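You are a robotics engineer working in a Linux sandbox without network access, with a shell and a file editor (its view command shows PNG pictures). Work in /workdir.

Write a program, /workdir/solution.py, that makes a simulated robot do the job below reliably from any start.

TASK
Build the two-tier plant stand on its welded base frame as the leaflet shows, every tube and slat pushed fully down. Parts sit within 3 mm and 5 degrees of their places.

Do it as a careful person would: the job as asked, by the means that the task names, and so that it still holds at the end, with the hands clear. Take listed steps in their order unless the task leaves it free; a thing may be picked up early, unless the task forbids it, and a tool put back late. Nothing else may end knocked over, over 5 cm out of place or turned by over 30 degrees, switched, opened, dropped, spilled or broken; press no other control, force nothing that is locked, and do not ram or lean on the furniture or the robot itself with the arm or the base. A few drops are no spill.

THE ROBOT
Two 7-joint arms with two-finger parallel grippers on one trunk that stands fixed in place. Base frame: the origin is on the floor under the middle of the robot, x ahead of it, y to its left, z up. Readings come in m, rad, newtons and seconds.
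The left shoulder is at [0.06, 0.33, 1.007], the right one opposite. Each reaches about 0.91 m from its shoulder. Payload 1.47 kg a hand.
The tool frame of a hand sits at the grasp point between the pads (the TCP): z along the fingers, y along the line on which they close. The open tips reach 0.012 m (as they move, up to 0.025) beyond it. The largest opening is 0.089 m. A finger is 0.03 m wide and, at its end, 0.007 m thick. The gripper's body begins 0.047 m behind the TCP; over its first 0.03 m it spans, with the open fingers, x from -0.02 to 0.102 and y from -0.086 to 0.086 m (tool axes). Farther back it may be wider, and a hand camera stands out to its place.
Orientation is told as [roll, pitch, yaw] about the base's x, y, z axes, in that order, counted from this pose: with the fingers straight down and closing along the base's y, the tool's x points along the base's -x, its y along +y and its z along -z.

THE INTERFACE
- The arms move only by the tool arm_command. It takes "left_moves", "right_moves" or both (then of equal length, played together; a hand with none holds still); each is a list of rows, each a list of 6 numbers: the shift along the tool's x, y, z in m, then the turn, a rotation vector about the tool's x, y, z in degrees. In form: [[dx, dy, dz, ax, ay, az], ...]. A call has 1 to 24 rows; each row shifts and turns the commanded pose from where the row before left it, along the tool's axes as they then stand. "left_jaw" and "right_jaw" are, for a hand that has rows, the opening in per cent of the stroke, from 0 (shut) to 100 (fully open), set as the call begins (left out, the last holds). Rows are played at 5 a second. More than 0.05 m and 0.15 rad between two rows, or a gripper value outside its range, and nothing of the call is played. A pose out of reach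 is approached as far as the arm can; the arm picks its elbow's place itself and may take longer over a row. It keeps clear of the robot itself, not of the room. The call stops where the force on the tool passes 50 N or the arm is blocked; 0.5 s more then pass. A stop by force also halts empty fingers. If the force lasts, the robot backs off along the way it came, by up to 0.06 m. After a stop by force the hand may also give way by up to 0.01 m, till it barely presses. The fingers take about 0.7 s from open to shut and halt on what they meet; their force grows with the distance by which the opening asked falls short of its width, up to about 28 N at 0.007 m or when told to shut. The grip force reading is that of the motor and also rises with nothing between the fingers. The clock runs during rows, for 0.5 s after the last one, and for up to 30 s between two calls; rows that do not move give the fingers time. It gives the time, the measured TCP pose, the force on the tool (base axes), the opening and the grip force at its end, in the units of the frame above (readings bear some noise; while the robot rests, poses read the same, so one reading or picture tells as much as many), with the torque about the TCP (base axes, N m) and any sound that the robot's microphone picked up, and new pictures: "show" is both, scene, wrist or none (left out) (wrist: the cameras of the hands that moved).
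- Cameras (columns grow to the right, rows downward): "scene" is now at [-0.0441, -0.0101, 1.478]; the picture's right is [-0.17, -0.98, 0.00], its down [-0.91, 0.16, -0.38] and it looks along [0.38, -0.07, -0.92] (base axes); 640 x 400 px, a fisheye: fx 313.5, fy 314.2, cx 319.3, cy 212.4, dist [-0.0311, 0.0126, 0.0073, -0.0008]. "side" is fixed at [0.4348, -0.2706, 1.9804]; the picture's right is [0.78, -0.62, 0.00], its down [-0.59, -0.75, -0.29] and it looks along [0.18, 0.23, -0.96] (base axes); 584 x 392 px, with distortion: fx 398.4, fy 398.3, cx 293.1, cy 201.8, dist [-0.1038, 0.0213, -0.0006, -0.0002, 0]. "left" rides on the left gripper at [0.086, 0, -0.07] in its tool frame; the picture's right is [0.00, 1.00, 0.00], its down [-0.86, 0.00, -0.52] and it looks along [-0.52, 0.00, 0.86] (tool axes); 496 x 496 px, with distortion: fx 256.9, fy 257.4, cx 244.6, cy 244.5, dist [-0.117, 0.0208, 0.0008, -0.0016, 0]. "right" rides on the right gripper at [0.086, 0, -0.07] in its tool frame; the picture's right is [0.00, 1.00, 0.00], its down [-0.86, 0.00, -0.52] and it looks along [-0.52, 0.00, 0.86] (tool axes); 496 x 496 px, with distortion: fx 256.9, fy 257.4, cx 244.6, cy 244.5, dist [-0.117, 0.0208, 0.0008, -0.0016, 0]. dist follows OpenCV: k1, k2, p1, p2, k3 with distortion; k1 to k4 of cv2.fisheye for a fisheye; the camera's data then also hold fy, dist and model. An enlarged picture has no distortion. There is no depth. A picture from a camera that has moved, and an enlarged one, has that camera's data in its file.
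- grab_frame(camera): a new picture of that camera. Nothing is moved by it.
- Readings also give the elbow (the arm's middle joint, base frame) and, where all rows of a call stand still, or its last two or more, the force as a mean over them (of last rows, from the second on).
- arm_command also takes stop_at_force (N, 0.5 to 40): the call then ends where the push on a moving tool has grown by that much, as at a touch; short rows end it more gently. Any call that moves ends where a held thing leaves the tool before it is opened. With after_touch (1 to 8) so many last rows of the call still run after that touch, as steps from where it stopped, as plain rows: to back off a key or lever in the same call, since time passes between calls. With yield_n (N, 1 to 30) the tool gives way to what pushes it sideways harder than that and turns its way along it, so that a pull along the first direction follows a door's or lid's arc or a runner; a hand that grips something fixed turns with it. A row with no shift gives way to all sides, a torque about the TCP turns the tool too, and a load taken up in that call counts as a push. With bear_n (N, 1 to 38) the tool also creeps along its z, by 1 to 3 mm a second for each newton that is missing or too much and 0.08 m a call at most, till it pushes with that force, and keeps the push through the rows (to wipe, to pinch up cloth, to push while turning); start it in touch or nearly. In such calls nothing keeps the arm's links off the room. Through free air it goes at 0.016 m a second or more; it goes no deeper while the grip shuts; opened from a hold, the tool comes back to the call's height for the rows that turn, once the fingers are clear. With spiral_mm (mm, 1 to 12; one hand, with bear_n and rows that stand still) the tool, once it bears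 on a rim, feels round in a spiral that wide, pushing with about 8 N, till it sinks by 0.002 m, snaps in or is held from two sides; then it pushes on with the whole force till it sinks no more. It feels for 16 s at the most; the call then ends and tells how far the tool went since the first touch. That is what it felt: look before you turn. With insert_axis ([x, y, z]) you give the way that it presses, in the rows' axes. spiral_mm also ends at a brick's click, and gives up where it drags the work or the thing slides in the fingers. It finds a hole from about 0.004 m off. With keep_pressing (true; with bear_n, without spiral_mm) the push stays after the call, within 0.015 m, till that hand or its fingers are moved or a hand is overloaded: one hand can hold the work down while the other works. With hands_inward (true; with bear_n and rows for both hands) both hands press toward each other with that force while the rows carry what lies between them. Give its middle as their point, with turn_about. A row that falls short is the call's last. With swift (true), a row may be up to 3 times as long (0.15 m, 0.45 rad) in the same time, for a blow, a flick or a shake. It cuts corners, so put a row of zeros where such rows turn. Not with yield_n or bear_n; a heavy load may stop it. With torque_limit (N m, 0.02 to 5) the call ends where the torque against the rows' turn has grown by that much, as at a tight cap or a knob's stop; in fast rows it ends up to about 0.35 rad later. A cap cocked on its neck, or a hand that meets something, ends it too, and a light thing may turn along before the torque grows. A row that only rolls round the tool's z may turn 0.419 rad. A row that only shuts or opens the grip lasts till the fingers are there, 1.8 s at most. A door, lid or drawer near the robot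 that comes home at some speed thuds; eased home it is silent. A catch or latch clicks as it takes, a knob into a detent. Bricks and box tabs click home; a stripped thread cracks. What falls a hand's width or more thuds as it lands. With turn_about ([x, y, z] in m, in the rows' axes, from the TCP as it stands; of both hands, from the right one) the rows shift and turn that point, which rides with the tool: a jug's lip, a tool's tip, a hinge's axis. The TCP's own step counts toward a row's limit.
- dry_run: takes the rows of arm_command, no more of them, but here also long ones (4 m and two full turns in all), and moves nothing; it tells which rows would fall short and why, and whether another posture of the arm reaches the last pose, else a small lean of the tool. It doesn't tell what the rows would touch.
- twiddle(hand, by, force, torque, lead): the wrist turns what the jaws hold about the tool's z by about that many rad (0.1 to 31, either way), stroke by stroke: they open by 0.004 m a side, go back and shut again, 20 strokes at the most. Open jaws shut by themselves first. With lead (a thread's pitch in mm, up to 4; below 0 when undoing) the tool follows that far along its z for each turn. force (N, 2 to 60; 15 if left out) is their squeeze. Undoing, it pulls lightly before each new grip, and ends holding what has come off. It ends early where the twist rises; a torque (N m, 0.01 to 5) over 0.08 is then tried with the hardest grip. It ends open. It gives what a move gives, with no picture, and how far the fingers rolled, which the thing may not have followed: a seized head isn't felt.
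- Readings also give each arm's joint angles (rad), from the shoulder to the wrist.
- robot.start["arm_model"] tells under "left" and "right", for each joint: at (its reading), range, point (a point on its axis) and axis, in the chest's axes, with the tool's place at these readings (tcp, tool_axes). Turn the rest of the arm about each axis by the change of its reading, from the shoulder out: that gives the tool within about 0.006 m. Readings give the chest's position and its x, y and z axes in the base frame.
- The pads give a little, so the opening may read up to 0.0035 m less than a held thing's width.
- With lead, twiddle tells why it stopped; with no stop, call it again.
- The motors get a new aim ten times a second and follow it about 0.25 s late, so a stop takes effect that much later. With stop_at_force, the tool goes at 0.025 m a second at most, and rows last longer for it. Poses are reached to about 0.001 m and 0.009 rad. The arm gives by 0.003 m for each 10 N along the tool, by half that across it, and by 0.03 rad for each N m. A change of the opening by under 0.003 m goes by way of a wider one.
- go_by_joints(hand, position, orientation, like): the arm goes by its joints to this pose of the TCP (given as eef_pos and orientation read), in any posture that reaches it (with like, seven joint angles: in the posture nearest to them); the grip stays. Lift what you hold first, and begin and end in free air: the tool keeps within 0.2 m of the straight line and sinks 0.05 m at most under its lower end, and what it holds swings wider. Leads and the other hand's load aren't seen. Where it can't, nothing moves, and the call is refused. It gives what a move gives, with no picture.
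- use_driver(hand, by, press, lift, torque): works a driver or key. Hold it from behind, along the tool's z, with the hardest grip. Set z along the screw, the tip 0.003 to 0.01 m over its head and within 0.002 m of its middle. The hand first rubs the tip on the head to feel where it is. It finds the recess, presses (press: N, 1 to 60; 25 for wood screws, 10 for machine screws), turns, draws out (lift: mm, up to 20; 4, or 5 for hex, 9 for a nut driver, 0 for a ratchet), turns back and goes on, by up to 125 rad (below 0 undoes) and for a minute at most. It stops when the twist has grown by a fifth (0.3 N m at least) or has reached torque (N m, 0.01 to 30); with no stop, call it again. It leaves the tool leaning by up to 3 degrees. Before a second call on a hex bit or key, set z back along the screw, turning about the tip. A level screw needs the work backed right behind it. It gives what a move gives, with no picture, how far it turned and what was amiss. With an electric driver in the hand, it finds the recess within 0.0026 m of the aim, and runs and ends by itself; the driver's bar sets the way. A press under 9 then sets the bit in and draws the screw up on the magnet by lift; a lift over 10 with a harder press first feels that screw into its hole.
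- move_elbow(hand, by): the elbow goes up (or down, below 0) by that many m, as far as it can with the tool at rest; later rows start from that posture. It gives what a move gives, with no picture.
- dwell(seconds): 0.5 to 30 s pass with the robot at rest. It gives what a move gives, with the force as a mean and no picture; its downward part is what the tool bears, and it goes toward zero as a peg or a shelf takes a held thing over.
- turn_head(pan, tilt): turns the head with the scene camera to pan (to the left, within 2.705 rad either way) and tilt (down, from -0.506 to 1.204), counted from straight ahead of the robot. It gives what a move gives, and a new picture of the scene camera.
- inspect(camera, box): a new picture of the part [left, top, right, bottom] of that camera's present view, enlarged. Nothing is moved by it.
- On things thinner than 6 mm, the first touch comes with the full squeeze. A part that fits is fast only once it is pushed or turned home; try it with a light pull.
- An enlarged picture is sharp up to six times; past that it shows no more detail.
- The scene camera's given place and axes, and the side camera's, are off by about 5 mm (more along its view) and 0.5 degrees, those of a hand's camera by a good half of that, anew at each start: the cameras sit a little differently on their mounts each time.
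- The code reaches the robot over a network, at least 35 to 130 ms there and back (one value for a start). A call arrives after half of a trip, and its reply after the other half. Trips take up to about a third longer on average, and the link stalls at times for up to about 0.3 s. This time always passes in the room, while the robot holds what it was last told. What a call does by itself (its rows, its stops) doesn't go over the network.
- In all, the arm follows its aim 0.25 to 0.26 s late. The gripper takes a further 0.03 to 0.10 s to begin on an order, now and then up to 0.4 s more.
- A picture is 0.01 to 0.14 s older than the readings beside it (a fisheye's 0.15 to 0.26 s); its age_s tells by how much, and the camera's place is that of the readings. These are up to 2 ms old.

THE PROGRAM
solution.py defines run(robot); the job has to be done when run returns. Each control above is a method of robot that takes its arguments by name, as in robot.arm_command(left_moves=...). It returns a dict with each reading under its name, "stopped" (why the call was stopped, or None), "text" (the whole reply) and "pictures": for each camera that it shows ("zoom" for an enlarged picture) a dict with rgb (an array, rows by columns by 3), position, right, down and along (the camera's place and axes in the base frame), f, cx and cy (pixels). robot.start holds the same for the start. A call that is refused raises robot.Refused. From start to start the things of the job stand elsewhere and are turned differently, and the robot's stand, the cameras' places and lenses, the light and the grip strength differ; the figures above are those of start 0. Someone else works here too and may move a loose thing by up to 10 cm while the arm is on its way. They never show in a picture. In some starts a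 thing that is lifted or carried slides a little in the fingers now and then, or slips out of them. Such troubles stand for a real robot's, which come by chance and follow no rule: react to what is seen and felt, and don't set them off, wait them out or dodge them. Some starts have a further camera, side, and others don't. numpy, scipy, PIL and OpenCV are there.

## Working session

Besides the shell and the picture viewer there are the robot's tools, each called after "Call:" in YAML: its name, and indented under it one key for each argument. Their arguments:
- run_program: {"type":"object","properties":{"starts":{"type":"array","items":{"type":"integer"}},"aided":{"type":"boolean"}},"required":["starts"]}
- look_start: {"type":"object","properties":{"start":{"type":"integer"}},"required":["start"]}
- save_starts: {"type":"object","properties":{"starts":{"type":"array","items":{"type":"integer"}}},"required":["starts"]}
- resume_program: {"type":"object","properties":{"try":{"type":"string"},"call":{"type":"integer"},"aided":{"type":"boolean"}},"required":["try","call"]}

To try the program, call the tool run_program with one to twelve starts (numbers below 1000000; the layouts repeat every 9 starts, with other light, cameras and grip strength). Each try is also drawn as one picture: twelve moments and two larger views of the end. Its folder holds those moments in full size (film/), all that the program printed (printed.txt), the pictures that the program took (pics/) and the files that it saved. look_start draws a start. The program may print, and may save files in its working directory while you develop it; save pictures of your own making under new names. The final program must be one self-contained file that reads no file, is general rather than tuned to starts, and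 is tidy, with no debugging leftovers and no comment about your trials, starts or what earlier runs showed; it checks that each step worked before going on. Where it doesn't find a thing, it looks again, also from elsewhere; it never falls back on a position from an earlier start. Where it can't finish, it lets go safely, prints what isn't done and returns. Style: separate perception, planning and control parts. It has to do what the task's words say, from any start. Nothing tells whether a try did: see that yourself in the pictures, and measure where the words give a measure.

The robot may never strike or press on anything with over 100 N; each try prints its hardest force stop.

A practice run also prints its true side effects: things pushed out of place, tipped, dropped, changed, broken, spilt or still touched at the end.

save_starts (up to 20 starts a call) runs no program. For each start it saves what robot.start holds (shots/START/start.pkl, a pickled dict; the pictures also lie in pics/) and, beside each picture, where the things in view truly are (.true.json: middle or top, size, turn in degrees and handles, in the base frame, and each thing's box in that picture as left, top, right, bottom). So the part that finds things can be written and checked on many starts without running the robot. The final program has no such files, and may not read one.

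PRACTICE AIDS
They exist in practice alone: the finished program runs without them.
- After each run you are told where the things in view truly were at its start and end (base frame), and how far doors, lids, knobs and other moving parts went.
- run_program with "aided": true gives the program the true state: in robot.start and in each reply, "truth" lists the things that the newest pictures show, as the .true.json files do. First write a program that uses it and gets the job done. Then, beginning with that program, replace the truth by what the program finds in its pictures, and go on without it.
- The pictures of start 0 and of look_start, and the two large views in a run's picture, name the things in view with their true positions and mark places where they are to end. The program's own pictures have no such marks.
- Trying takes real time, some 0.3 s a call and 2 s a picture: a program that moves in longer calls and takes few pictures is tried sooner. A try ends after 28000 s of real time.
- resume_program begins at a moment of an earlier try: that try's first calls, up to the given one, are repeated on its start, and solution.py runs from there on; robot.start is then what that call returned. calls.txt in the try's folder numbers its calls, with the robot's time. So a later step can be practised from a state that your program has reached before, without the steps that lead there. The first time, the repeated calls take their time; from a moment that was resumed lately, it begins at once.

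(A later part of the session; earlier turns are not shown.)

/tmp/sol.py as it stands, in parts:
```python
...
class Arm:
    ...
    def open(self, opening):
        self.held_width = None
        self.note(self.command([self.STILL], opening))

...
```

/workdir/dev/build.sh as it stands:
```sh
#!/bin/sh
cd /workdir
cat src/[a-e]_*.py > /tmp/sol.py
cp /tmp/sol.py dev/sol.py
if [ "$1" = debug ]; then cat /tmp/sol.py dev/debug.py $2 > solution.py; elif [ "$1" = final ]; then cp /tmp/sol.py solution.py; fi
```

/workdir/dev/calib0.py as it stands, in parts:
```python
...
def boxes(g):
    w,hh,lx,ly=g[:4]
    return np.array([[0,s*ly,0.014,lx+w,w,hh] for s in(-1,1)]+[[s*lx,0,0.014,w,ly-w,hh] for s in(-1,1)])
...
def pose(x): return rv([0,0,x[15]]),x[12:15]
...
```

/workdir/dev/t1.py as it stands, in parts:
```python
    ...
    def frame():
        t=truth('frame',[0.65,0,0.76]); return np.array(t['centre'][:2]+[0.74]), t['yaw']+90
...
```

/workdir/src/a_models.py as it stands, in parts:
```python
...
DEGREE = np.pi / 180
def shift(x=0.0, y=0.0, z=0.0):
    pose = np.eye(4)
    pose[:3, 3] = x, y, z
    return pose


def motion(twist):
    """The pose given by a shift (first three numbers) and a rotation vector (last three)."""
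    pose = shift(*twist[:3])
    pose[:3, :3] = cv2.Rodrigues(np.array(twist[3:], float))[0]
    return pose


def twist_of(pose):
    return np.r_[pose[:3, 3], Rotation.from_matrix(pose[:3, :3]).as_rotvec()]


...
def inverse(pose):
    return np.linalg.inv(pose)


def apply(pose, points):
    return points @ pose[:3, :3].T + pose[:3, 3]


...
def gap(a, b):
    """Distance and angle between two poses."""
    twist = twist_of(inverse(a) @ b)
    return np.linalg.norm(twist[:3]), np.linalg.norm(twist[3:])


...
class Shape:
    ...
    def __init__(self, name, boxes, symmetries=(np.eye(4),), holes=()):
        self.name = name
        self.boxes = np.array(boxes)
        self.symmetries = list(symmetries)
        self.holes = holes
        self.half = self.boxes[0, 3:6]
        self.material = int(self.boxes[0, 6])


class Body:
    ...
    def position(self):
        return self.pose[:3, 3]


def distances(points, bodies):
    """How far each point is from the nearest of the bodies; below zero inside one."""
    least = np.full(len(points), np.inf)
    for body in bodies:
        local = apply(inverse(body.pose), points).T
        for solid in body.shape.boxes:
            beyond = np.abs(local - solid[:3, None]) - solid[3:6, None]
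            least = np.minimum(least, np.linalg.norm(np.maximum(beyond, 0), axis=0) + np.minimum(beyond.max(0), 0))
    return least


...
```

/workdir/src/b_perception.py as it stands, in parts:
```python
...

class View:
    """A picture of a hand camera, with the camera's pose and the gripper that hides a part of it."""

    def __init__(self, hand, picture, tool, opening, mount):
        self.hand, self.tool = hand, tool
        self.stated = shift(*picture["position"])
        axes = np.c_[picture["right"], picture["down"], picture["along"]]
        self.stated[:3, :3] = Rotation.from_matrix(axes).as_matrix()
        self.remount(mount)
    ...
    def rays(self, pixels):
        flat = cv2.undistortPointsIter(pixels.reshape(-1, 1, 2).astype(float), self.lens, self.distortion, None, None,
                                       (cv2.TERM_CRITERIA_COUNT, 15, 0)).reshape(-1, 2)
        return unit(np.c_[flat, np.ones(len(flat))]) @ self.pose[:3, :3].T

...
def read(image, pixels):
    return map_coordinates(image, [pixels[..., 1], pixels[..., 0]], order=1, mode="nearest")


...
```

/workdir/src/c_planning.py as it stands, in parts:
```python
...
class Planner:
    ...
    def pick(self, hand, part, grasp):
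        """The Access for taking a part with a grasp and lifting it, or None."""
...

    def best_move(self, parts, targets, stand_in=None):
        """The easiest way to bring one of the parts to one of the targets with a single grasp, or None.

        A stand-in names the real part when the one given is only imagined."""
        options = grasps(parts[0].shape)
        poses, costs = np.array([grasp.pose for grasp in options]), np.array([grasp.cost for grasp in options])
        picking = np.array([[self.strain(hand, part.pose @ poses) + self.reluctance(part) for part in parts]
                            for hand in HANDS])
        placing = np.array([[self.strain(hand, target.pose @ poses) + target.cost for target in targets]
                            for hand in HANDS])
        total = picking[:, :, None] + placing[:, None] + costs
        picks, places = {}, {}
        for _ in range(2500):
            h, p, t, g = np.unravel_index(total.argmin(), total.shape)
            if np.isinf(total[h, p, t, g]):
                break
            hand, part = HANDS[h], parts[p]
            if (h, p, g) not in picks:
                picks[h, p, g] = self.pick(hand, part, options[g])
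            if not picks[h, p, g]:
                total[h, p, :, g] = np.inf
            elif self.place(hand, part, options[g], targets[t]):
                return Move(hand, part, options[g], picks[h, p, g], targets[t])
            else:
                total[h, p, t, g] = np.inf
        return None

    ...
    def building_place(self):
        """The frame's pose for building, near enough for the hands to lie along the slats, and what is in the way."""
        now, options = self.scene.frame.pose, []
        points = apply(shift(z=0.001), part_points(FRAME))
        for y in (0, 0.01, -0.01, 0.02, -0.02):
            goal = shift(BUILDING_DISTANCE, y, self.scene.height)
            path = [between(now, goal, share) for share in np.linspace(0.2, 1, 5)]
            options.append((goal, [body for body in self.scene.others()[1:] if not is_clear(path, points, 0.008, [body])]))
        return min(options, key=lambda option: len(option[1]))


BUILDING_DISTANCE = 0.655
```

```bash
            raise Setback(f"the {self.hand} arm refused a move: {refusal}") from None

    def move(self, goal, step=0.03, touch=None):
        """Goes straight to the goal, by so much a row; with a touch force, whether it ended at such a touch."""
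        distance, angle = gap(self.tool, goal)
        count = int(max(distance / step, angle / 0.11)) + 1
        poses = [between(self.tool, goal, share) for share in np.linspace(0, 1, count + 1)]
        rows = [(twist_of(inverse(a) @ b) / [1, 1, 1, DEGREE, DEGREE, DEGREE]).tolist() for a, b in zip(poses, poses[1:])]
        options = {"stop_at_force": touch} if touch else {}
        return any(self.note(self.command(rows[first:first + 24], **options)) for first in range(0, count, 24))

    def glide(self, goal, touch=6):
        """A short move close to things, which mustn't meet any."""
        if self.move(goal, 0.005, touch):
            raise Setback(f"the {self.hand} hand touched something on its way")

    def settle(self, goal):
        """Takes out what is left of the way to the goal."""
        for _ in range(3):
            distance, angle = gap(self.tool, goal)
            if distance < 0.0005 and angle < 0.005:
                return
            self.glide(goal)
        distance, angle = gap(self.tool, goal)
        if distance > 0.004 or angle > 0.04:
            raise Setback(f"the {self.hand} hand can't take its pose")

    def swing(self, goal, posture):
        """Goes to the goal by the joints, into the given posture; whether the robot took that on."""
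        orientation = Rotation.from_matrix(goal[:3, :3] @ self.FINGERS_DOWN).as_euler("xyz")
        try:
            self.note(self.robot.go_by_joints(hand=self.hand, position=goal[:3, 3].tolist(),
                                              orientation=orientation.tolist(), like=posture.tolist()))
        except self.robot.Refused:
            return False
        return True

    def open(self, opening):
        self.held_width = None
        self.note(self.command([self.STILL], opening))

    def grip(self, width):
        """Shuts the fingers on a part of that width."""
        self.note(self.command([self.STILL], 0))
        if not -0.004 < self.opening - width < 0.003:
            raise Setback(f"the {self.hand} hand shut to {self.opening * 1000:.0f} mm instead of {width * 1000:.0f} mm")
        self.held_width = width

    def feel_down(self, force):
        """Bears down and feels round until what the hand holds sinks in."""
        down = (-self.tool[2, :3]).tolist()
        self.note(self.command([self.STILL] * 3, bear_n=force, spiral_mm=5, insert_axis=down))

    def look(self):
        reply = self.command([self.STILL] * 2, show="wrist")
        self.note(reply)
        return View(self.hand, reply["pictures"][self.hand], self.tool, self.opening, self.mount)


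E
cat > src/e_job.py <<'E'
# ======================================================================================================================
# The job
# ======================================================================================================================

class Builder:
    """Works through the leaflet, and looks the table over after every setback."""

    MAX_SETBACKS = 25

    def __init__(self, robot):
        self.scene = Scene()
        self.planner = Planner(robot.start, self.scene)
        self.arms = {hand: Arm(robot, hand) for hand in HANDS}
        self.active = None
        self.surveys = 0
        self.home = None

    # ---------------------------------------------------------------------------------------------------- getting about

    def over_table(self, hand, x, y, height, heading, lean):
        """A tool pose that is mirrored for the right hand."""
        side = SIDES[HANDS.index(hand)]
        return hand_pose((x, side * y, self.scene.height + height), side * heading, lean)

    def waiting_pose(self, hand):
        return self.over_table(hand, 0.54, 0.37, 0.32, 0, 35)

    def use(self, hand):
        """The arm for the next piece of work, after the other one has made room."""
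        if self.active not in (None, hand):
            self.travel(self.arms[self.active], self.waiting_pose(self.active))
        self.active = hand
        return self.arms[hand]

    def travel(self, arm, goal, load=None):
        """Goes up, over and down to the goal. A load is the held part, posed in the tool's frame."""
        kinematics = self.planner.arms[arm.hand]
        points = gripper_points(round(arm.opening, 2))[0]
        if load:
            points = np.r_[points, apply(load.pose, part_points(load.shape))]
        posture = kinematics.posture(goal)
        change = 0 if posture is None else np.abs(posture - arm.joints).max()
        by_joints = change > (1.6 if load else 0.5)
        above_start, above_goal = self.planner.route(arm.hand, arm.tool, goal, points, 0.06 if by_joints else 0.02)
        if gap(arm.tool, above_start)[0] > 0.003:
            arm.move(above_start)
        if not (by_joints and arm.swing(above_goal, posture)):
            arm.move(above_goal)
        if gap(above_goal, goal)[0] > 0.003:
            arm.move(goal)
        distance, angle = gap(arm.tool, goal)
        if distance > 0.02 or angle > 0.1:
            raise Setback(f"the {arm.hand} hand fell short of its goal")

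    def unfold(self):
        """Brings both hands from wherever they start to their waiting poses."""
        for hand in reversed(HANDS):
            arm, goal = self.arms[hand], self.waiting_pose(hand)
            if not arm.swing(goal, self.planner.arms[hand].posture(goal)):
                arm.move(goal)

    # ---------------------------------------------------------------------------------------------------------- looking

    def look_from(self, hand, poses):
        arm, views = self.use(hand), []
        for pose in poses:
            if self.planner.arms[hand].slack(pose) > 0.01:
                self.travel(arm, pose)
                if arm.opening > 0.002:
                    arm.open(0)
                views.append(arm.look())
        return views

    def overview(self):
        """Views of the whole table, from other places each time."""
        dx, dy = ((0, 0), (0.03, -0.04), (-0.03, 0.03), (0.04, 0.03), (-0.02, -0.05))[self.surveys % 5]
        spots = [(0.56, 0.33, 0.29, 0, 35), (0.7, 0.36, 0.26, 0, 25), (0.6, 0.12, 0.29, 0, 35)]
        if self.scene.seated:
            spots[2:] = [(0.72, 0.14, 0.28, -20, 30), (0.54, 0.08, 0.27, 0, 45)]
        self.surveys += 1
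        return [view for hand in sorted(HANDS, key=lambda hand: hand != self.active)
                for view in self.look_from(hand, [self.over_table(hand, x + dx, y + dy, *rest) for x, y, *rest in spots])]

    def first_look(self):
        """Finds the frame, and by it the table's height and the errors of the camera mounts; then the parts."""
        scene, views = self.scene, self.overview()
        pose = first_sight(views, scene)
        if pose is None:
            raise Setback("the base frame isn't to be seen")
        scene.frame = Body(FRAME, pose)
        x, y = pose[:2, 3]
        close = []
        for hand in sorted(HANDS, key=lambda hand: hand != self.active):
            side = SIDES[HANDS.index(hand)]
            close += self.look_from(hand, [self.over_table(hand, x + dx, side * y + dy, *rest) for dx, dy, *rest in
                                           ((-0.055, 0, 0.18, 0, 22), (-0.065, 0.07, 0.18, -90, 30), (-0.095, 0.02, 0.19, -20, 55))])
        calibration = calibrate(views + close, scene)
        if calibration is None:
            scene.frame = None
            raise Setback("the views of the base frame don't agree")
        mounts, scene.frame.pose = calibration
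        for view in views + close:
            view.remount(mounts[view.hand])
        for hand, arm in self.arms.items():
            arm.mount = mounts[hand]
        scene.height, self.home = scene.frame.position[2], scene.frame.pose
        scene.front = table_front(views, scene)
        take_stock(views, scene)

    def survey(self):
        if not self.scene.frame:
            self.first_look()
        elif not take_stock(self.overview(), self.scene):
            raise Setback("the stand isn't to be seen")

    # ------------------------------------------------------------------------------------------------- moving the frame

    def bring_frame(self):
        """Draws the frame by its near bar to where the hands can lie along the slats."""
        scene = self.scene
        goal, in_the_way = self.planner.building_place()
        for part in in_the_way:
            move = part in scene.loose and self.planner.set_aside(part)
            if move:
                return self.carry_out(move)
        arm, hold = self.use("left"), hand_pose((-CORNER_X, 0, 0.034), -90, 30)
        self.travel(arm, shift(z=0.09) @ scene.frame.pose @ hold)
        arm.open(0.04)
        if not update_stand([arm.look()], scene, scene.others(), NUDGED):
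            raise Setback("the base frame isn't where it was")
        tool = scene.frame.pose @ hold
        arm.move(shift(z=0.04) @ tool)
        arm.settle(shift(z=0.04) @ tool)
        arm.glide(tool)
        arm.grip(BAR)
        grip = inverse(scene.frame.pose) @ arm.tool
        stuck = arm.move(goal @ grip, 0.005, touch=20)
        scene.frame.pose = levelled(arm.tool @ inverse(grip), scene.height)
        arm.open(0.04)
        arm.move(shift(z=0.09) @ arm.tool)
        if not update_stand([arm.look()], scene, scene.others(), NUDGED) or stuck:
            raise Setback("the base frame didn't come along")

    def put_back(self):
        """Pushes the finished stand by its near bar back to where the frame stood."""
        scene = self.scene
        length = self.home[0, 3] - scene.frame.position[0]
        path = along(scene.frame.pose, X, np.linspace(0, length, 5))
        if length < 0.02 or not is_clear(path, part_points(scene.stand()), 0.003, scene.others()[1:]):
            return
        arm, lean = self.use("left"), 60
        reach = FINGER_REACH * np.sin(lean * DEGREE) + FINGER_HALF_WIDTH * np.cos(lean * DEGREE)
        touching = scene.frame.pose @ hand_pose((-CORNER_X - BAR / 2 - reach, 0, 0.024), 0, lean)
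        before = shift(-0.015) @ touching
        self.travel(arm, shift(-0.03, 0, 0.04) @ before)
        arm.open(0.06)
        arm.glide(before)
        arm.move(shift(length) @ touching, 0.005, touch=25)
        scene.frame.pose = shift(max(arm.tool[0, 3] - touching[0, 3], 0)) @ scene.frame.pose
        arm.move(shift(-0.04) @ arm.tool, 0.01)

    # ------------------------------------------------------------------------------------------------- handling a part

    def pick_up(self, arm, move):
        """Takes the part after a close look at it; its pose in the tool's frame."""
        scene, part, access = self.scene, move.part, move.pick
        above = along(access.tool, access.way, [Planner.WAY_LENGTH])[0]
        self.travel(arm, above)
        arm.open(access.opening)
        found = fit(part, [arm.look()], scene.bodies(part), RESTING)
        if found.missed > 0.4 or gap(found.pose, part.pose)[0] > 0.008:
            raise Setback(f"the {part.shape.name} isn't where it was")
        part.pose = found.pose
        tool = part.pose @ move.grasp.pose
        near = along(tool, access.way, [0.035])[0]
        arm.glide(near)
        arm.settle(near)
        if arm.move(tool, 0.005, touch=5) and gap(arm.tool, tool)[0] > 0.004:
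            raise Setback(f"the fingers met something beside the {part.shape.name}")
        arm.grip(move.grasp.width)
        held = twist_of(inverse(tool) @ arm.tool) * [1, 0, 1, 0, 1, 0]
        scene.loose.remove(part)
        if arm.move(shift(z=0.035) @ arm.tool, 0.005, touch=20):
            raise Setback(f"the {part.shape.name} is caught")
        return Body(part.shape, inverse(move.grasp.pose @ motion(held)))

    def check_load(self, arm, load):
        """Looks how the part lies in the hand now; the view, and whether it showed that."""
        view = arm.look()
        found = fit_in_hand(load.shape, arm.tool @ load.pose, view, self.scene)
        if found.quality > GOOD_FIT:
            load.pose = inverse(arm.tool) @ found.pose
        return view, found.quality > GOOD_FIT

    def choose_target(self, arm, load, targets):
        """The first of the targets that the part can be brought to as it lies in the hand, with its Access."""
        grasp, part = Grasp(inverse(load.pose), round(arm.held_width, 4), 0), Body(load.shape, arm.tool @ load.pose)
        for target in targets:
            if np.isfinite(self.planner.strain(arm.hand, target.pose @ grasp.pose)):
                access = self.planner.place(arm.hand, part, grasp, target)
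                if access:
                    return target, access
        return None, None

    def seat(self, arm, load, target):
        """Lines the part up over its pins or plugs and pushes it down; whether it went home."""
        scene, slot = self.scene, target.slot
        place = inverse(scene.frame.pose) @ target.pose

        def tool_at(height):
            return shift(z=height) @ scene.frame.pose @ place @ inverse(load.pose)

        for attempt in range(3):
            hover = tool_at(slot.depth + 0.012)
            if load.shape is TUBE:
                hover = self.planner.inspection_pose(arm.hand, hover, Body(TUBE, hover @ load.pose))
            if attempt == 0:
                self.travel(arm, shift(z=0.015) @ hover, load)
            arm.move(hover, 0.005, touch=6)
            view, _ = self.check_load(arm, load)
            if not update_stand([view], scene, scene.others() + [Body(load.shape, arm.tool @ load.pose)]):
                return False
            if not self.choose_target(arm, load, [target._replace(pose=scene.frame.pose @ place)])[0]:
                return False
            if load.shape is TUBE:
                arm.move(tool_at(slot.depth + 0.012), 0.01)
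            if not arm.move(tool_at(slot.depth + 0.004), 0.005, touch=6):
                arm.settle(tool_at(slot.depth + 0.004))
            arm.move(tool_at(-0.008), 0.003, touch=12)
            if 0.003 < arm.tool[2, 3] - tool_at(0)[2, 3] < slot.depth + 0.004:
                arm.feel_down(18)
            if arm.tool[2, 3] - tool_at(0)[2, 3] < 0.003:
                return True
            arm.move(shift(z=tool_at(slot.depth + 0.012)[2, 3] - arm.tool[2, 3]) @ arm.tool, 0.005)
        return False

    def let_go(self, arm, access):
        arm.open(min(access.opening, arm.held_width + 0.01))
        arm.move(along(arm.tool, access.way, [0.02])[0], 0.006)
        arm.move(along(arm.tool, access.way, [Planner.WAY_LENGTH - 0.01])[0], 0.02)

    def set_down(self, arm, load, targets):
        """Lays the held part on the first free place that suits the grip."""
        target, access = self.choose_target(arm, load, targets)
        if not target:
            raise Setback(f"there is no place to put the {load.shape.name}")
        self.travel(arm, shift(z=0.025) @ access.tool, load)
        arm.move(shift(z=-0.002) @ access.tool, 0.004, touch=5)
        self.let_go(arm, access)

    def carry_out(self, move):
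        """Takes one part to the stand, or to a better place on the table."""
        scene, arm = self.scene, self.use(move.hand)
        load = self.pick_up(arm, move)
        self.check_load(arm, load)
        if move.target.slot:
            targets = [move.target] + self.planner.slot_targets(scene.open_slots())
            target, access = self.choose_target(arm, load, targets)
            if target and self.seat(arm, load, target):
                self.let_go(arm, access)
                scene.seated.append(target.slot)
                view = arm.look()
                update_stand([view], scene, scene.others())
                found, error = misplacement(target.slot, [view], scene)
                if found.missed > 0.5 or error > 0.007:
                    raise Setback(f"{target.slot.name} doesn't look seated")
                return print(f"{target.slot.name} is in place")
        part = Body(load.shape, arm.tool @ load.pose)
        spare = (target for _, targets in self.planner.resting_places(part) for target in targets)
        self.set_down(arm, load, spare if move.target.slot else [move.target, *spare])
        raise Setback(f"the {load.shape.name} was put down, to be taken anew")

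    # ---------------------------------------------------------------------------------------------------- the whole job

    def back_off(self):
        """Lowers whatever is still held until it rests, lets go, and takes the hand up."""
        if self.active:
            arm = self.arms[self.active]
            if arm.held_width:
                arm.move(shift(z=self.scene.height + 0.02 - arm.tool[2, 3]) @ arm.tool, 0.005, touch=5)
            if 0.002 < arm.opening < STROKE / 2:
                arm.open(arm.opening + 0.007)
            way = Z if abs(arm.tool[2, 1]) < 0.8 else -arm.tool[:3, 2]
            arm.move(along(arm.tool, way, [0.05])[0], 0.005, touch=15)

    def advance(self):
        """Does the next thing that is to be done."""
        scene, slots = self.scene, self.scene.open_slots()
        if not scene.seated and gap(scene.frame.pose, shift(BUILDING_DISTANCE, 0, scene.height))[0] > 0.025:
            return self.bring_frame()
        move = self.planner.next_move(slots)
        if not move:
            raise Setback(f"no part is to be had for {slots[0].name}")
        self.carry_out(move)

    def build(self):
        """Goes on until a last look shows the stand complete, or until too much has gone wrong."""
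        setbacks, returned = 0, False
        self.unfold()
        while setbacks < self.MAX_SETBACKS:
            try:
                if setbacks:
                    self.back_off()
                self.survey()
                while self.scene.open_slots():
                    self.advance()
                if not returned:
                    returned = True
                    self.put_back()
                self.survey()
                if not self.scene.open_slots():
                    return True
                raise Setback("the last look shows a part out of place")
            except Setback as setback:
                print(f"setback: {setback}")
                setbacks += 1
        return False

    def withdraw(self, done):
        try:
            if not done:
                self.back_off()
            for hand, arm in self.arms.items():
                self.travel(arm, self.waiting_pose(hand))
        except Setback as setback:
            print(f"the hands may not be clear: {setback}")


def run(robot):
    builder = Builder(robot)
    done = builder.build()
    builder.withdraw(done)
    if done:
        print("the plant stand is built")
    else:
        print("not done:", ", ".join(slot.name for slot in SLOTS if slot not in builder.scene.seated) or "the last check")
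E
sed -i 's/part_points(scene.stand())/part_points(scene.stand().shape)/' src/e_job.py
dev/build.sh
cat > /tmp/a.py <<'E'
import sys; sys.path.insert(0,'dev')
from off import *
for s in [int(a) for a in sys.argv[1:]]:
    d=pickle.load(open(f'runs/006_start{s}/explore.pkl','rb'))
    sc=Scene(); tb=truthbodies(d['start']['truth'])
    V={k:mkview(d[k]) for k in d if len(k)==2}
    S=[V[k] for k in 'l0 l1 l2 r0 r1 r2'.split()]
    t=time.time(); p=first_sight(S,sc); sc.frame=Body(FRAME,p); m,F=calibrate(list(V.values()),sc); sc.frame.pose=F; sc.height=F[2,3]
    for v in V.values(): v.remount(m[v.hand])
    sc.front=table_front(S,sc); take_stock(S,sc)
    print(s,twist_of(p)[[0,1,2,5]]*1000,twist_of(F)[[0,1,2,5]]*1000,round(sc.front,3),len(sc.loose),np.array([1000*min(np.linalg.norm(x.position-b.position) for x in tb) for b in sc.loose]),round(time.time()-t,1))
    pl=Planner(d['start'],sc); g,blk=pl.building_place(); print('  place',g[:2,3],blk); sc.frame.pose=g
    while sc.open_slots():
        t=time.time(); mv=pl.next_move(sc.open_slots())
        if not mv: print('NO MOVE'); break
        T=mv.target.pose@mv.grasp.pose; o=lambda T:(round(np.degrees(np.arctan2(T[1,0],T[0,0]))),round(np.degrees(np.arccos(-T[2,2]))))
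        acc=pl.place(mv.hand,mv.part,mv.grasp,mv.target)
        print('  ',mv.target.slot.name if mv.target.slot else 'aside',mv.hand,mv.part.position[:2],o(mv.pick.tool),mv.pick.opening,'->',o(T),acc.opening,'cost %.2f'%mv.grasp.cost,'slack %.3f'%pl.arms[mv.hand].slack(T),'%.1fs'%(time.time()-t))
        sc.loose.remove(mv.part); sc.seated.append(mv.target.slot)
E
python /tmp/a.py 0 8
```

```text
0 [752.69   0.35 734.23   4.62] [754.85  -0.56 740.2    0.26] 0.506 13 [0.99 1.08 1.31 1.42 0.54 0.52 0.61 0.55 0.68 0.32 0.92 1.04 0.46] 23.1
  place [0.66 0.  ] []
   lower slat 1 left [0.68 0.19] (2, 30) 0.046 -> (-90, 30) 0.046 cost 0.30 slack 0.052 0.6s
   lower slat 2 left [0.75 0.25] (-7, 30) 0.046 -> (-90, 30) 0.046 cost 0.30 slack 0.096 0.3s
   lower slat 3 left [0.74 0.32] (2, 30) 0.046 -> (-90, 30) 0.046 cost 0.30 slack 0.139 0.3s
   upright 1 right [ 0.57 -0.2 ] (1, 38) 0.036 -> (0, 38) 0.036 cost 0.20 slack 0.046 0.4s
   upright 2 right [ 0.62 -0.2 ] (0, 30) 0.036 -> (0, 30) 0.036 cost 0.00 slack 0.125 0.2s
   upright 3 right [ 0.57 -0.27] (0, 30) 0.036 -> (90, 30) 0.036 cost 0.00 slack 0.125 0.2s
   upright 4 right [ 0.62 -0.27] (90, 30) 0.036 -> (90, 30) 0.036 cost 0.00 slack 0.196 0.2s
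   top rail 1 right [ 0.74 -0.2 ] (1, 30) 0.036 -> (0, 30) 0.036 cost 0.00 slack 0.079 1.0s
   top rail 2 right [ 0.74 -0.27] (1, 30) 0.036 -> (0, 30) 0.036 cost 0.00 slack 0.190 0.3s
   top slat 1 right [ 0.73 -0.34] (-2, 38) 0.046 -> (90, 38) 0.046 cost 0.50 slack 0.028 0.3s
   top slat 2 left [0.73 0.39] (0, 30) 0.046 -> (-90, 30) 0.046 cost 0.30 slack 0.060 0.4s
   top slat 3 right [ 0.74 -0.43] (-8, 30) 0.046 -> (90, 30) 0.046 cost 0.30 slack 0.102 0.4s
   top slat 4 left [0.85 0.46] (-7, 38) 0.046 -> (-90, 38) 0.046 cost 0.50 slack 0.158 0.3s
8 [756.91   1.12 740.6    1.07] [754.31   0.07 740.11  -0.04] 0.504 13 [1.13 0.38 0.58 0.91 0.51 1.   1.82 0.84 1.31 1.72 0.57 0.59 1.49] 21.0
  place [0.66 0.  ] []
   lower slat 1 left [0.65 0.18] (-8, 30) 0.046 -> (-90, 30) 0.046 cost 0.30 slack 0.052 0.3s
   lower slat 2 left [0.78 0.26] (4, 30) 0.046 -> (-90, 30) 0.046 cost 0.30 slack 0.096 0.3s
   lower slat 3 left [0.75 0.32] (-2, 30) 0.046 -> (-90, 30) 0.046 cost 0.30 slack 0.139 0.3s
   upright 1 left [ 0.57 -0.16] (-3, 30) 0.036 -> (0, 30) 0.036 cost 0.00 slack 0.126 0.2s
   upright 2 right [ 0.62 -0.16] (86, 30) 0.036 -> (0, 30) 0.036 cost 0.00 slack 0.125 0.2s
   upright 3 right [ 0.57 -0.22] (86, 30) 0.036 -> (90, 30) 0.036 cost 0.00 slack 0.125 0.2s
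   upright 4 right [ 0.62 -0.22] (86, 30) 0.036 -> (90, 30) 0.036 cost 0.00 slack 0.196 0.2s
   top rail 1 right [ 0.74 -0.23] (-4, 30) 0.036 -> (0, 30) 0.036 cost 0.00 slack 0.079 0.3s
   top rail 2 right [ 0.74 -0.17] (-4, 20) 0.036 -> (0, 20) 0.036 cost 1.75 slack 0.193 0.5s
   top slat 1 right [ 0.83 -0.34] (3, 38) 0.046 -> (90, 38) 0.046 cost 0.50 slack 0.028 0.3s
   top slat 2 left [0.78 0.38] (4, 30) 0.046 -> (-90, 30) 0.046 cost 0.30 slack 0.059 0.2s
   top slat 3 right [ 0.77 -0.45] (31, 30) 0.046 -> (90, 30) 0.046 cost 0.30 slack 0.102 0.2s
   top slat 4 left [0.76 0.48] (-2, 30) 0.046 -> (-90, 30) 0.046 cost 0.30 slack 0.144 0.2s
```

```bash
cd /workdir && df -h . | tail -1; du -sh runs; ls runs/006_start0/pics | head -5; python - <<'E'
import pickle, cv2, numpy as np
d=pickle.load(open('runs/006_start0/explore.pkl','rb'))
import glob
f=sorted(glob.glob('runs/006_start0/pics/*left.png')); print(f[:3])
for x in f[:3]: print(np.array_equal(cv2.imread(x)[...,::-1], d['l0']['pictures']['left']['rgb']))
E
python -m cProfile -s tottime /tmp/a.py 0 | grep -A14 tottime
```

```text
/dev/vda        252G  1.8G   80G   3% /
308M	runs
000_left.json
000_left.png
000_right.json
000_right.png
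000_scene.json
['runs/006_start0/pics/000_left.png', 'runs/006_start0/pics/005_left.png', 'runs/006_start0/pics/007_left.png']
False
True
False
   ncalls  tottime  percall  cumtime  percall filename:lineno(function)
   233314    7.960    0.000    7.960    0.000 {method 'reduce' of 'numpy.ufunc' objects}
     1704    3.921    0.002   10.579    0.006 sol.py:264(cast)
        3    1.952    0.651   10.882    3.627 sol.py:497(__init__)
    30420    1.393    0.000    1.393    0.000 {Rodrigues}
     5286    1.361    0.000    1.523    0.000 sol.py:304(project)
     1728    1.174    0.001    1.668    0.001 sol.py:530(at)
     3438    1.022    0.000    1.022    0.000 {built-in method scipy.ndimage._nd_image.geometric_transform}
       45    0.916    0.020    1.243    0.028 sol.py:413(best_twist)
      864    0.558    0.001    2.327    0.003 sol.py:559(scores)
     2847    0.511    0.000    1.601    0.001 sol.py:793(forward)
    20024    0.477    0.000    0.648    0.000 _index_tricks_impl.py:344(__getitem__)
     4935    0.466    0.000    0.480    0.000 _methods.py:98(_clip)
     1649    0.438    0.000    1.629    0.001 sol.py:107(distances)
      180    0.433    0.002    7.388    0.041 sol.py:390(edge_profiles)
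```

```bash
cd /workdir && python - <<'E'
s=open('src/b_perception.py').read()
old=s[s.index("    for body in bodies:\n        origin = apply(inverse(body.pose), eye)"):s.index("class View:")]
new='''    lengths = np.linalg.norm(rays, axis=1)
    for body in bodies:
        toward = body.position - eye
        ahead = np.flatnonzero(toward @ toward - (rays @ toward / lengths) ** 2 < body.shape.radius ** 2)
        if not len(ahead):
            continue
        origin = apply(inverse(body.pose), eye)
        local = body.pose[:3, :3].T @ rays[ahead].T
        slope = 1 / np.where(np.abs(local) < 1e-9, 1e-9, local)
        steepness = np.abs(slope)
        for solid in body.shape.boxes:
            middle, half = (solid[:3] - origin)[:, None] * slope, solid[3:6, None] * steepness
            enter, leave = (middle - half).max(0), (middle + half).min(0)
            hit = (enter < leave) & (enter > 0) & (enter < depth[ahead])
            depth[ahead[hit]], material[ahead[hit]] = enter[hit], solid[6]
    return depth, material


'''
s=s.replace(old,new)
open('src/b_perception.py','w').write(s)
a=open('src/a_models.py').read()
a=a.replace("        self.material = int(self.boxes[0, 6])\n","        self.material = int(self.boxes[0, 6])\n        self.radius = np.linalg.norm(np.abs(self.boxes[:, :3]) + self.boxes[:, 3:6], axis=1).max()\n")
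a=a.replace("local = apply(inverse(body.pose), points).T","local = body.pose[:3, :3].T @ (points - body.position).T")
a=a.replace("    pose = shift(*twist[:3])\n    pose[:3, :3] = cv2.Rodrigues(np.array(twist[3:], float))[0]\n    return pose","    pose = shift(*twist[:3])\n    pose[:3, :3] = cv2.Rodrigues(np.array(twist[3:], float))[0]\n    return pose")
open('src/a_models.py','w').write(a)
c=open('src/c_planning.py').read()
c=c.replace("""        for y in (0, 0.01, -0.01, 0.02, -0.02):
""","""        holder = self.scene.holder
        roomy = 0.0 if holder is None else np.sign(holder.position[1]) * min(abs(holder.position[1]) - 0.22, 0)
        for y in sorted(np.arange(-0.025, 0.026, 0.005), key=lambda y: abs(y - roomy)):
""")
c=c.replace("def best_move(self, parts, targets, stand_in=None):","def best_move(self, parts, targets):").replace('''with a single grasp, or None.

        A stand-in names the real part when the one given is only imagined."""''','''with a single grasp, or None."""''')
open('src/c_planning.py','w').write(c)
e=open('src/e_job.py').read()
e=e.replace("if not scene.seated and gap(scene.frame.pose, shift(BUILDING_DISTANCE, 0, scene.height))[0] > 0.025:","offset = scene.frame.position[:2] - (BUILDING_DISTANCE, 0)\n        if not scene.seated and (np.abs(offset) > (0.012, 0.035)).any():")
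open('src/e_job.py','w').write(e)
E
cat > dev/debug.py <<'E'


# ---- development recorder (not part of the final program)
import pickle as _pickle, time as _time, traceback as _tb
np.set_printoptions(precision=1, suppress=True, linewidth=200)
_LOG = None
_NOW = [0, 0.0]
def _log(*a):
    _LOG.write('%4d %6.1f ' % tuple(_NOW) + ' '.join(str(x) for x in a) + '\n'); _LOG.flush()
def _show(P, Q=None):
    if Q is None: return np.r_[P[:3, 3] * 1000, twist_of(P)[3:] / DEGREE]
    return np.r_[(P[:3, 3] - Q[:3, 3]) * 1000, twist_of(P @ inverse(Q))[3:] / DEGREE]
def _o(T): return (round(np.degrees(np.arctan2(T[1, 0], T[0, 0]))), round(np.degrees(np.arccos(np.clip(-T[2, 2], -1, 1)))), round(np.degrees(np.arcsin(np.clip(T[2, 1], -1, 1)))))
class _Rec:
    def __init__(s, robot):
        s._r = robot; s.start = robot.start; s.Refused = robot.Refused; s._f = open('rec.pkl', 'wb'); s._put('start', {}, robot.start)
    def _put(s, name, kw, r):
        if isinstance(r, dict): r = dict(r, pictures={k: {a: b for a, b in p.items() if a != 'rgb'} for k, p in r.get('pictures', {}).items()})
        _pickle.dump((name, kw, r), s._f); s._f.flush()
    def __getattr__(s, name):
        def call(**kw):
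            try: r = getattr(s._r, name)(**kw)
            except s.Refused as e:
                s._put(name, kw, str(e)); _NOW[0] += 1; _log('REFUSED', name, str(e)[:200]); raise
            s._put(name, kw, r); _NOW[0] += 1; _NOW[1] = r.get('time', _NOW[1])
            extra = [l for l in r['text'].split('\n') if any(w in l for w in ('sound', 'heard', 'thud', 'click', 'leant', 'out of reach', 'spiral', 'felt'))]
            if r['stopped'] or extra: _log('  reply', name, {k: v for k, v in kw.items() if not k.endswith('moves')} if name == 'arm_command' else '', (r['stopped'] or '')[:90], [x[:160] for x in extra if x[:20] not in (r['stopped'] or '')], r.get('left_force'), r.get('right_force'))
            return r
        return call
def _wrap(owner, name, after):
    old = owner[name] if isinstance(owner, dict) else getattr(owner, name)
    def new(*a, **k):
        t = _time.process_time(); r = old(*a, **k); after(r, _time.process_time() - t, *a); return r
    if isinstance(owner, dict): owner[name] = new
    else: setattr(owner, name, new)
_G = globals()
_wrap(_G, 'take_stock', lambda r, t, v, sc: _log('STOCK', r, '%.1fs' % t, 'frame', _show(sc.frame.pose), 'holder', sc.holder and _show(sc.holder.pose)[[0, 1, 5]], 'seated', len(sc.seated), ''.join('\n                 %s %s x%s z%s' % (b.shape.name, b.position * 1000, np.round(b.pose[:3, 0] * 10), np.round(b.pose[:3, 2] * 10)) for b in sc.loose)))
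_wrap(_G, 'calibrate', lambda r, t, *a: _log('CALIB', r and (r[0]['left'] * 1000, r[0]['right'] * 1000, _show(r[1]))))
_wrap(_G, 'identify', lambda r, t, sh, p, lv, *a: _log('  ident', sh.name, lv, _show(p), '->', _show(r.pose), 'q%.2f' % r.quality) if not lv or r.quality < 0.8 else None)
_wrap(_G, 'fit_in_hand', lambda r, t, sh, p, v, sc: _log('  inhand', sh.name, (lambda w: np.r_[w[:3] * 1000, w[3:] / DEGREE])(twist_of(inverse(v.tool) @ r.pose @ inverse(p) @ v.tool)), 'q%.2f m%.2f' % (r.quality, r.missed), np.sqrt(np.diag(r.covariance))[[0, 2, 4]] * [1000, 1000, 57]))
_wrap(_G, 'update_stand', lambda r, t, v, sc, *a: _log('  stand', r, _show(sc.frame.pose)[[0, 1, 5]]))
_wrap(_G, 'misplacement', lambda r, t, slot, v, sc: _log('  placed?', slot.name, _show(r[0].pose, sc.frame.pose @ slot.pose), 'q%.2f m%.2f e%.1f' % (r[0].quality, r[0].missed, r[1] * 1000)) if slot in sc.seated or r[0].quality > 0.5 else None)
_wrap(Planner, 'next_move', lambda m, t, *a: _log('MOVE', m and (m.hand, m.part.shape.name, m.part.position * 1000, _o(m.pick.tool), m.pick.opening, '->', m.target.slot.name if m.target.slot else m.target.pose[:3, 3] * 1000, _o(m.target.pose @ m.grasp.pose), round(m.grasp.cost, 2)), '%.1fs' % t))
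_wrap(Builder, 'seat', lambda r, t, b, arm, load, tg: _log('  seat', r, _show(arm.tool @ load.pose, tg.pose)))
_wrap(Arm, 'feel_down', lambda r, t, *a: _log('  SPIRAL'))
_wrap(Arm, 'swing', lambda r, t, arm, g, q: _log('  swing', arm.hand, r, np.round(arm.joints, 1), np.round(q, 1)) if np.abs(arm.joints - q).max() > 0.5 else None)
_print, _run = print, run
def print(*a):
    _log('PRINT', *a)
    if 'in place' not in a[0]: _print(*a)
def run(robot):
    global _LOG
    _LOG = open('log.txt', 'w')
    try: _run(_Rec(robot))
    except Exception:
        _log(_tb.format_exc()); raise
    finally: _log('cpu', _time.process_time())
E
dev/build.sh debug && python /tmp/a.py 8 | head -10
(nohup sh -c 'for i in $(seq 1 40); do sleep 30; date; free -m | sed -n 2p; ps -eo pcpu,rss,cmd --sort=-pcpu | head -3 | cut -c1-100; done' > /tmp/mon.txt 2>&1 &)
```

```text
8 [756.91   1.12 740.6    1.07] [754.31   0.07 740.11  -0.04] 0.504 13 [1.13 0.38 0.58 0.91 0.51 1.   1.82 0.84 1.31 1.72 0.57 0.59 1.49] 15.1
  place [0.66 0.03] []
   lower slat 1 left [0.65 0.18] (-8, 30) 0.046 -> (-90, 30) 0.046 cost 0.30 slack 0.059 0.4s
   lower slat 2 left [0.78 0.26] (4, 30) 0.046 -> (-90, 30) 0.046 cost 0.30 slack 0.103 0.2s
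   lower slat 3 left [0.75 0.32] (-2, 30) 0.046 -> (-90, 30) 0.046 cost 0.30 slack 0.147 0.2s
   upright 1 left [ 0.57 -0.16] (-3, 30) 0.036 -> (0, 30) 0.036 cost 0.00 slack 0.135 0.3s
   upright 2 right [ 0.62 -0.16] (86, 30) 0.036 -> (0, 30) 0.036 cost 0.00 slack 0.115 0.2s
   upright 3 right [ 0.57 -0.22] (86, 30) 0.036 -> (90, 30) 0.036 cost 0.00 slack 0.112 0.2s
   upright 4 right [ 0.62 -0.22] (86, 30) 0.036 -> (90, 30) 0.036 cost 0.00 slack 0.191 0.2s
   top rail 1 right [ 0.74 -0.17] (-4, 30) 0.036 -> (0, 30) 0.036 cost 0.00 slack 0.062 0.5s
```

```bash
cd /workdir && ls && wc -l src/*.py dev/*.py && tail -5 /tmp/mon.txt
```

```text
dev
pics
runs
shots
solution.py
src
start0
   247 src/a_models.py
   530 src/b_perception.py
   316 src/c_planning.py
   100 src/d_control.py
   337 src/e_job.py
    56 dev/base.py
    68 dev/calib0.py
    16 dev/cam.py
    57 dev/debug.py
    38 dev/kin.py
    27 dev/meas.py
     7 dev/mont.py
    28 dev/off.py
  1530 dev/sol.py
    69 dev/t1.py
    23 dev/t2.py
    43 dev/vis0.py
  3492 total
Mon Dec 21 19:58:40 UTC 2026
Mem:            3987         270        3676          13         257        3716
%CPU   RSS CMD
 0.2 11364 /process_api --firecracker-init --addr 0.0.0.0:2024 --max-ws-buffer-size 32768 --block-lo
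```

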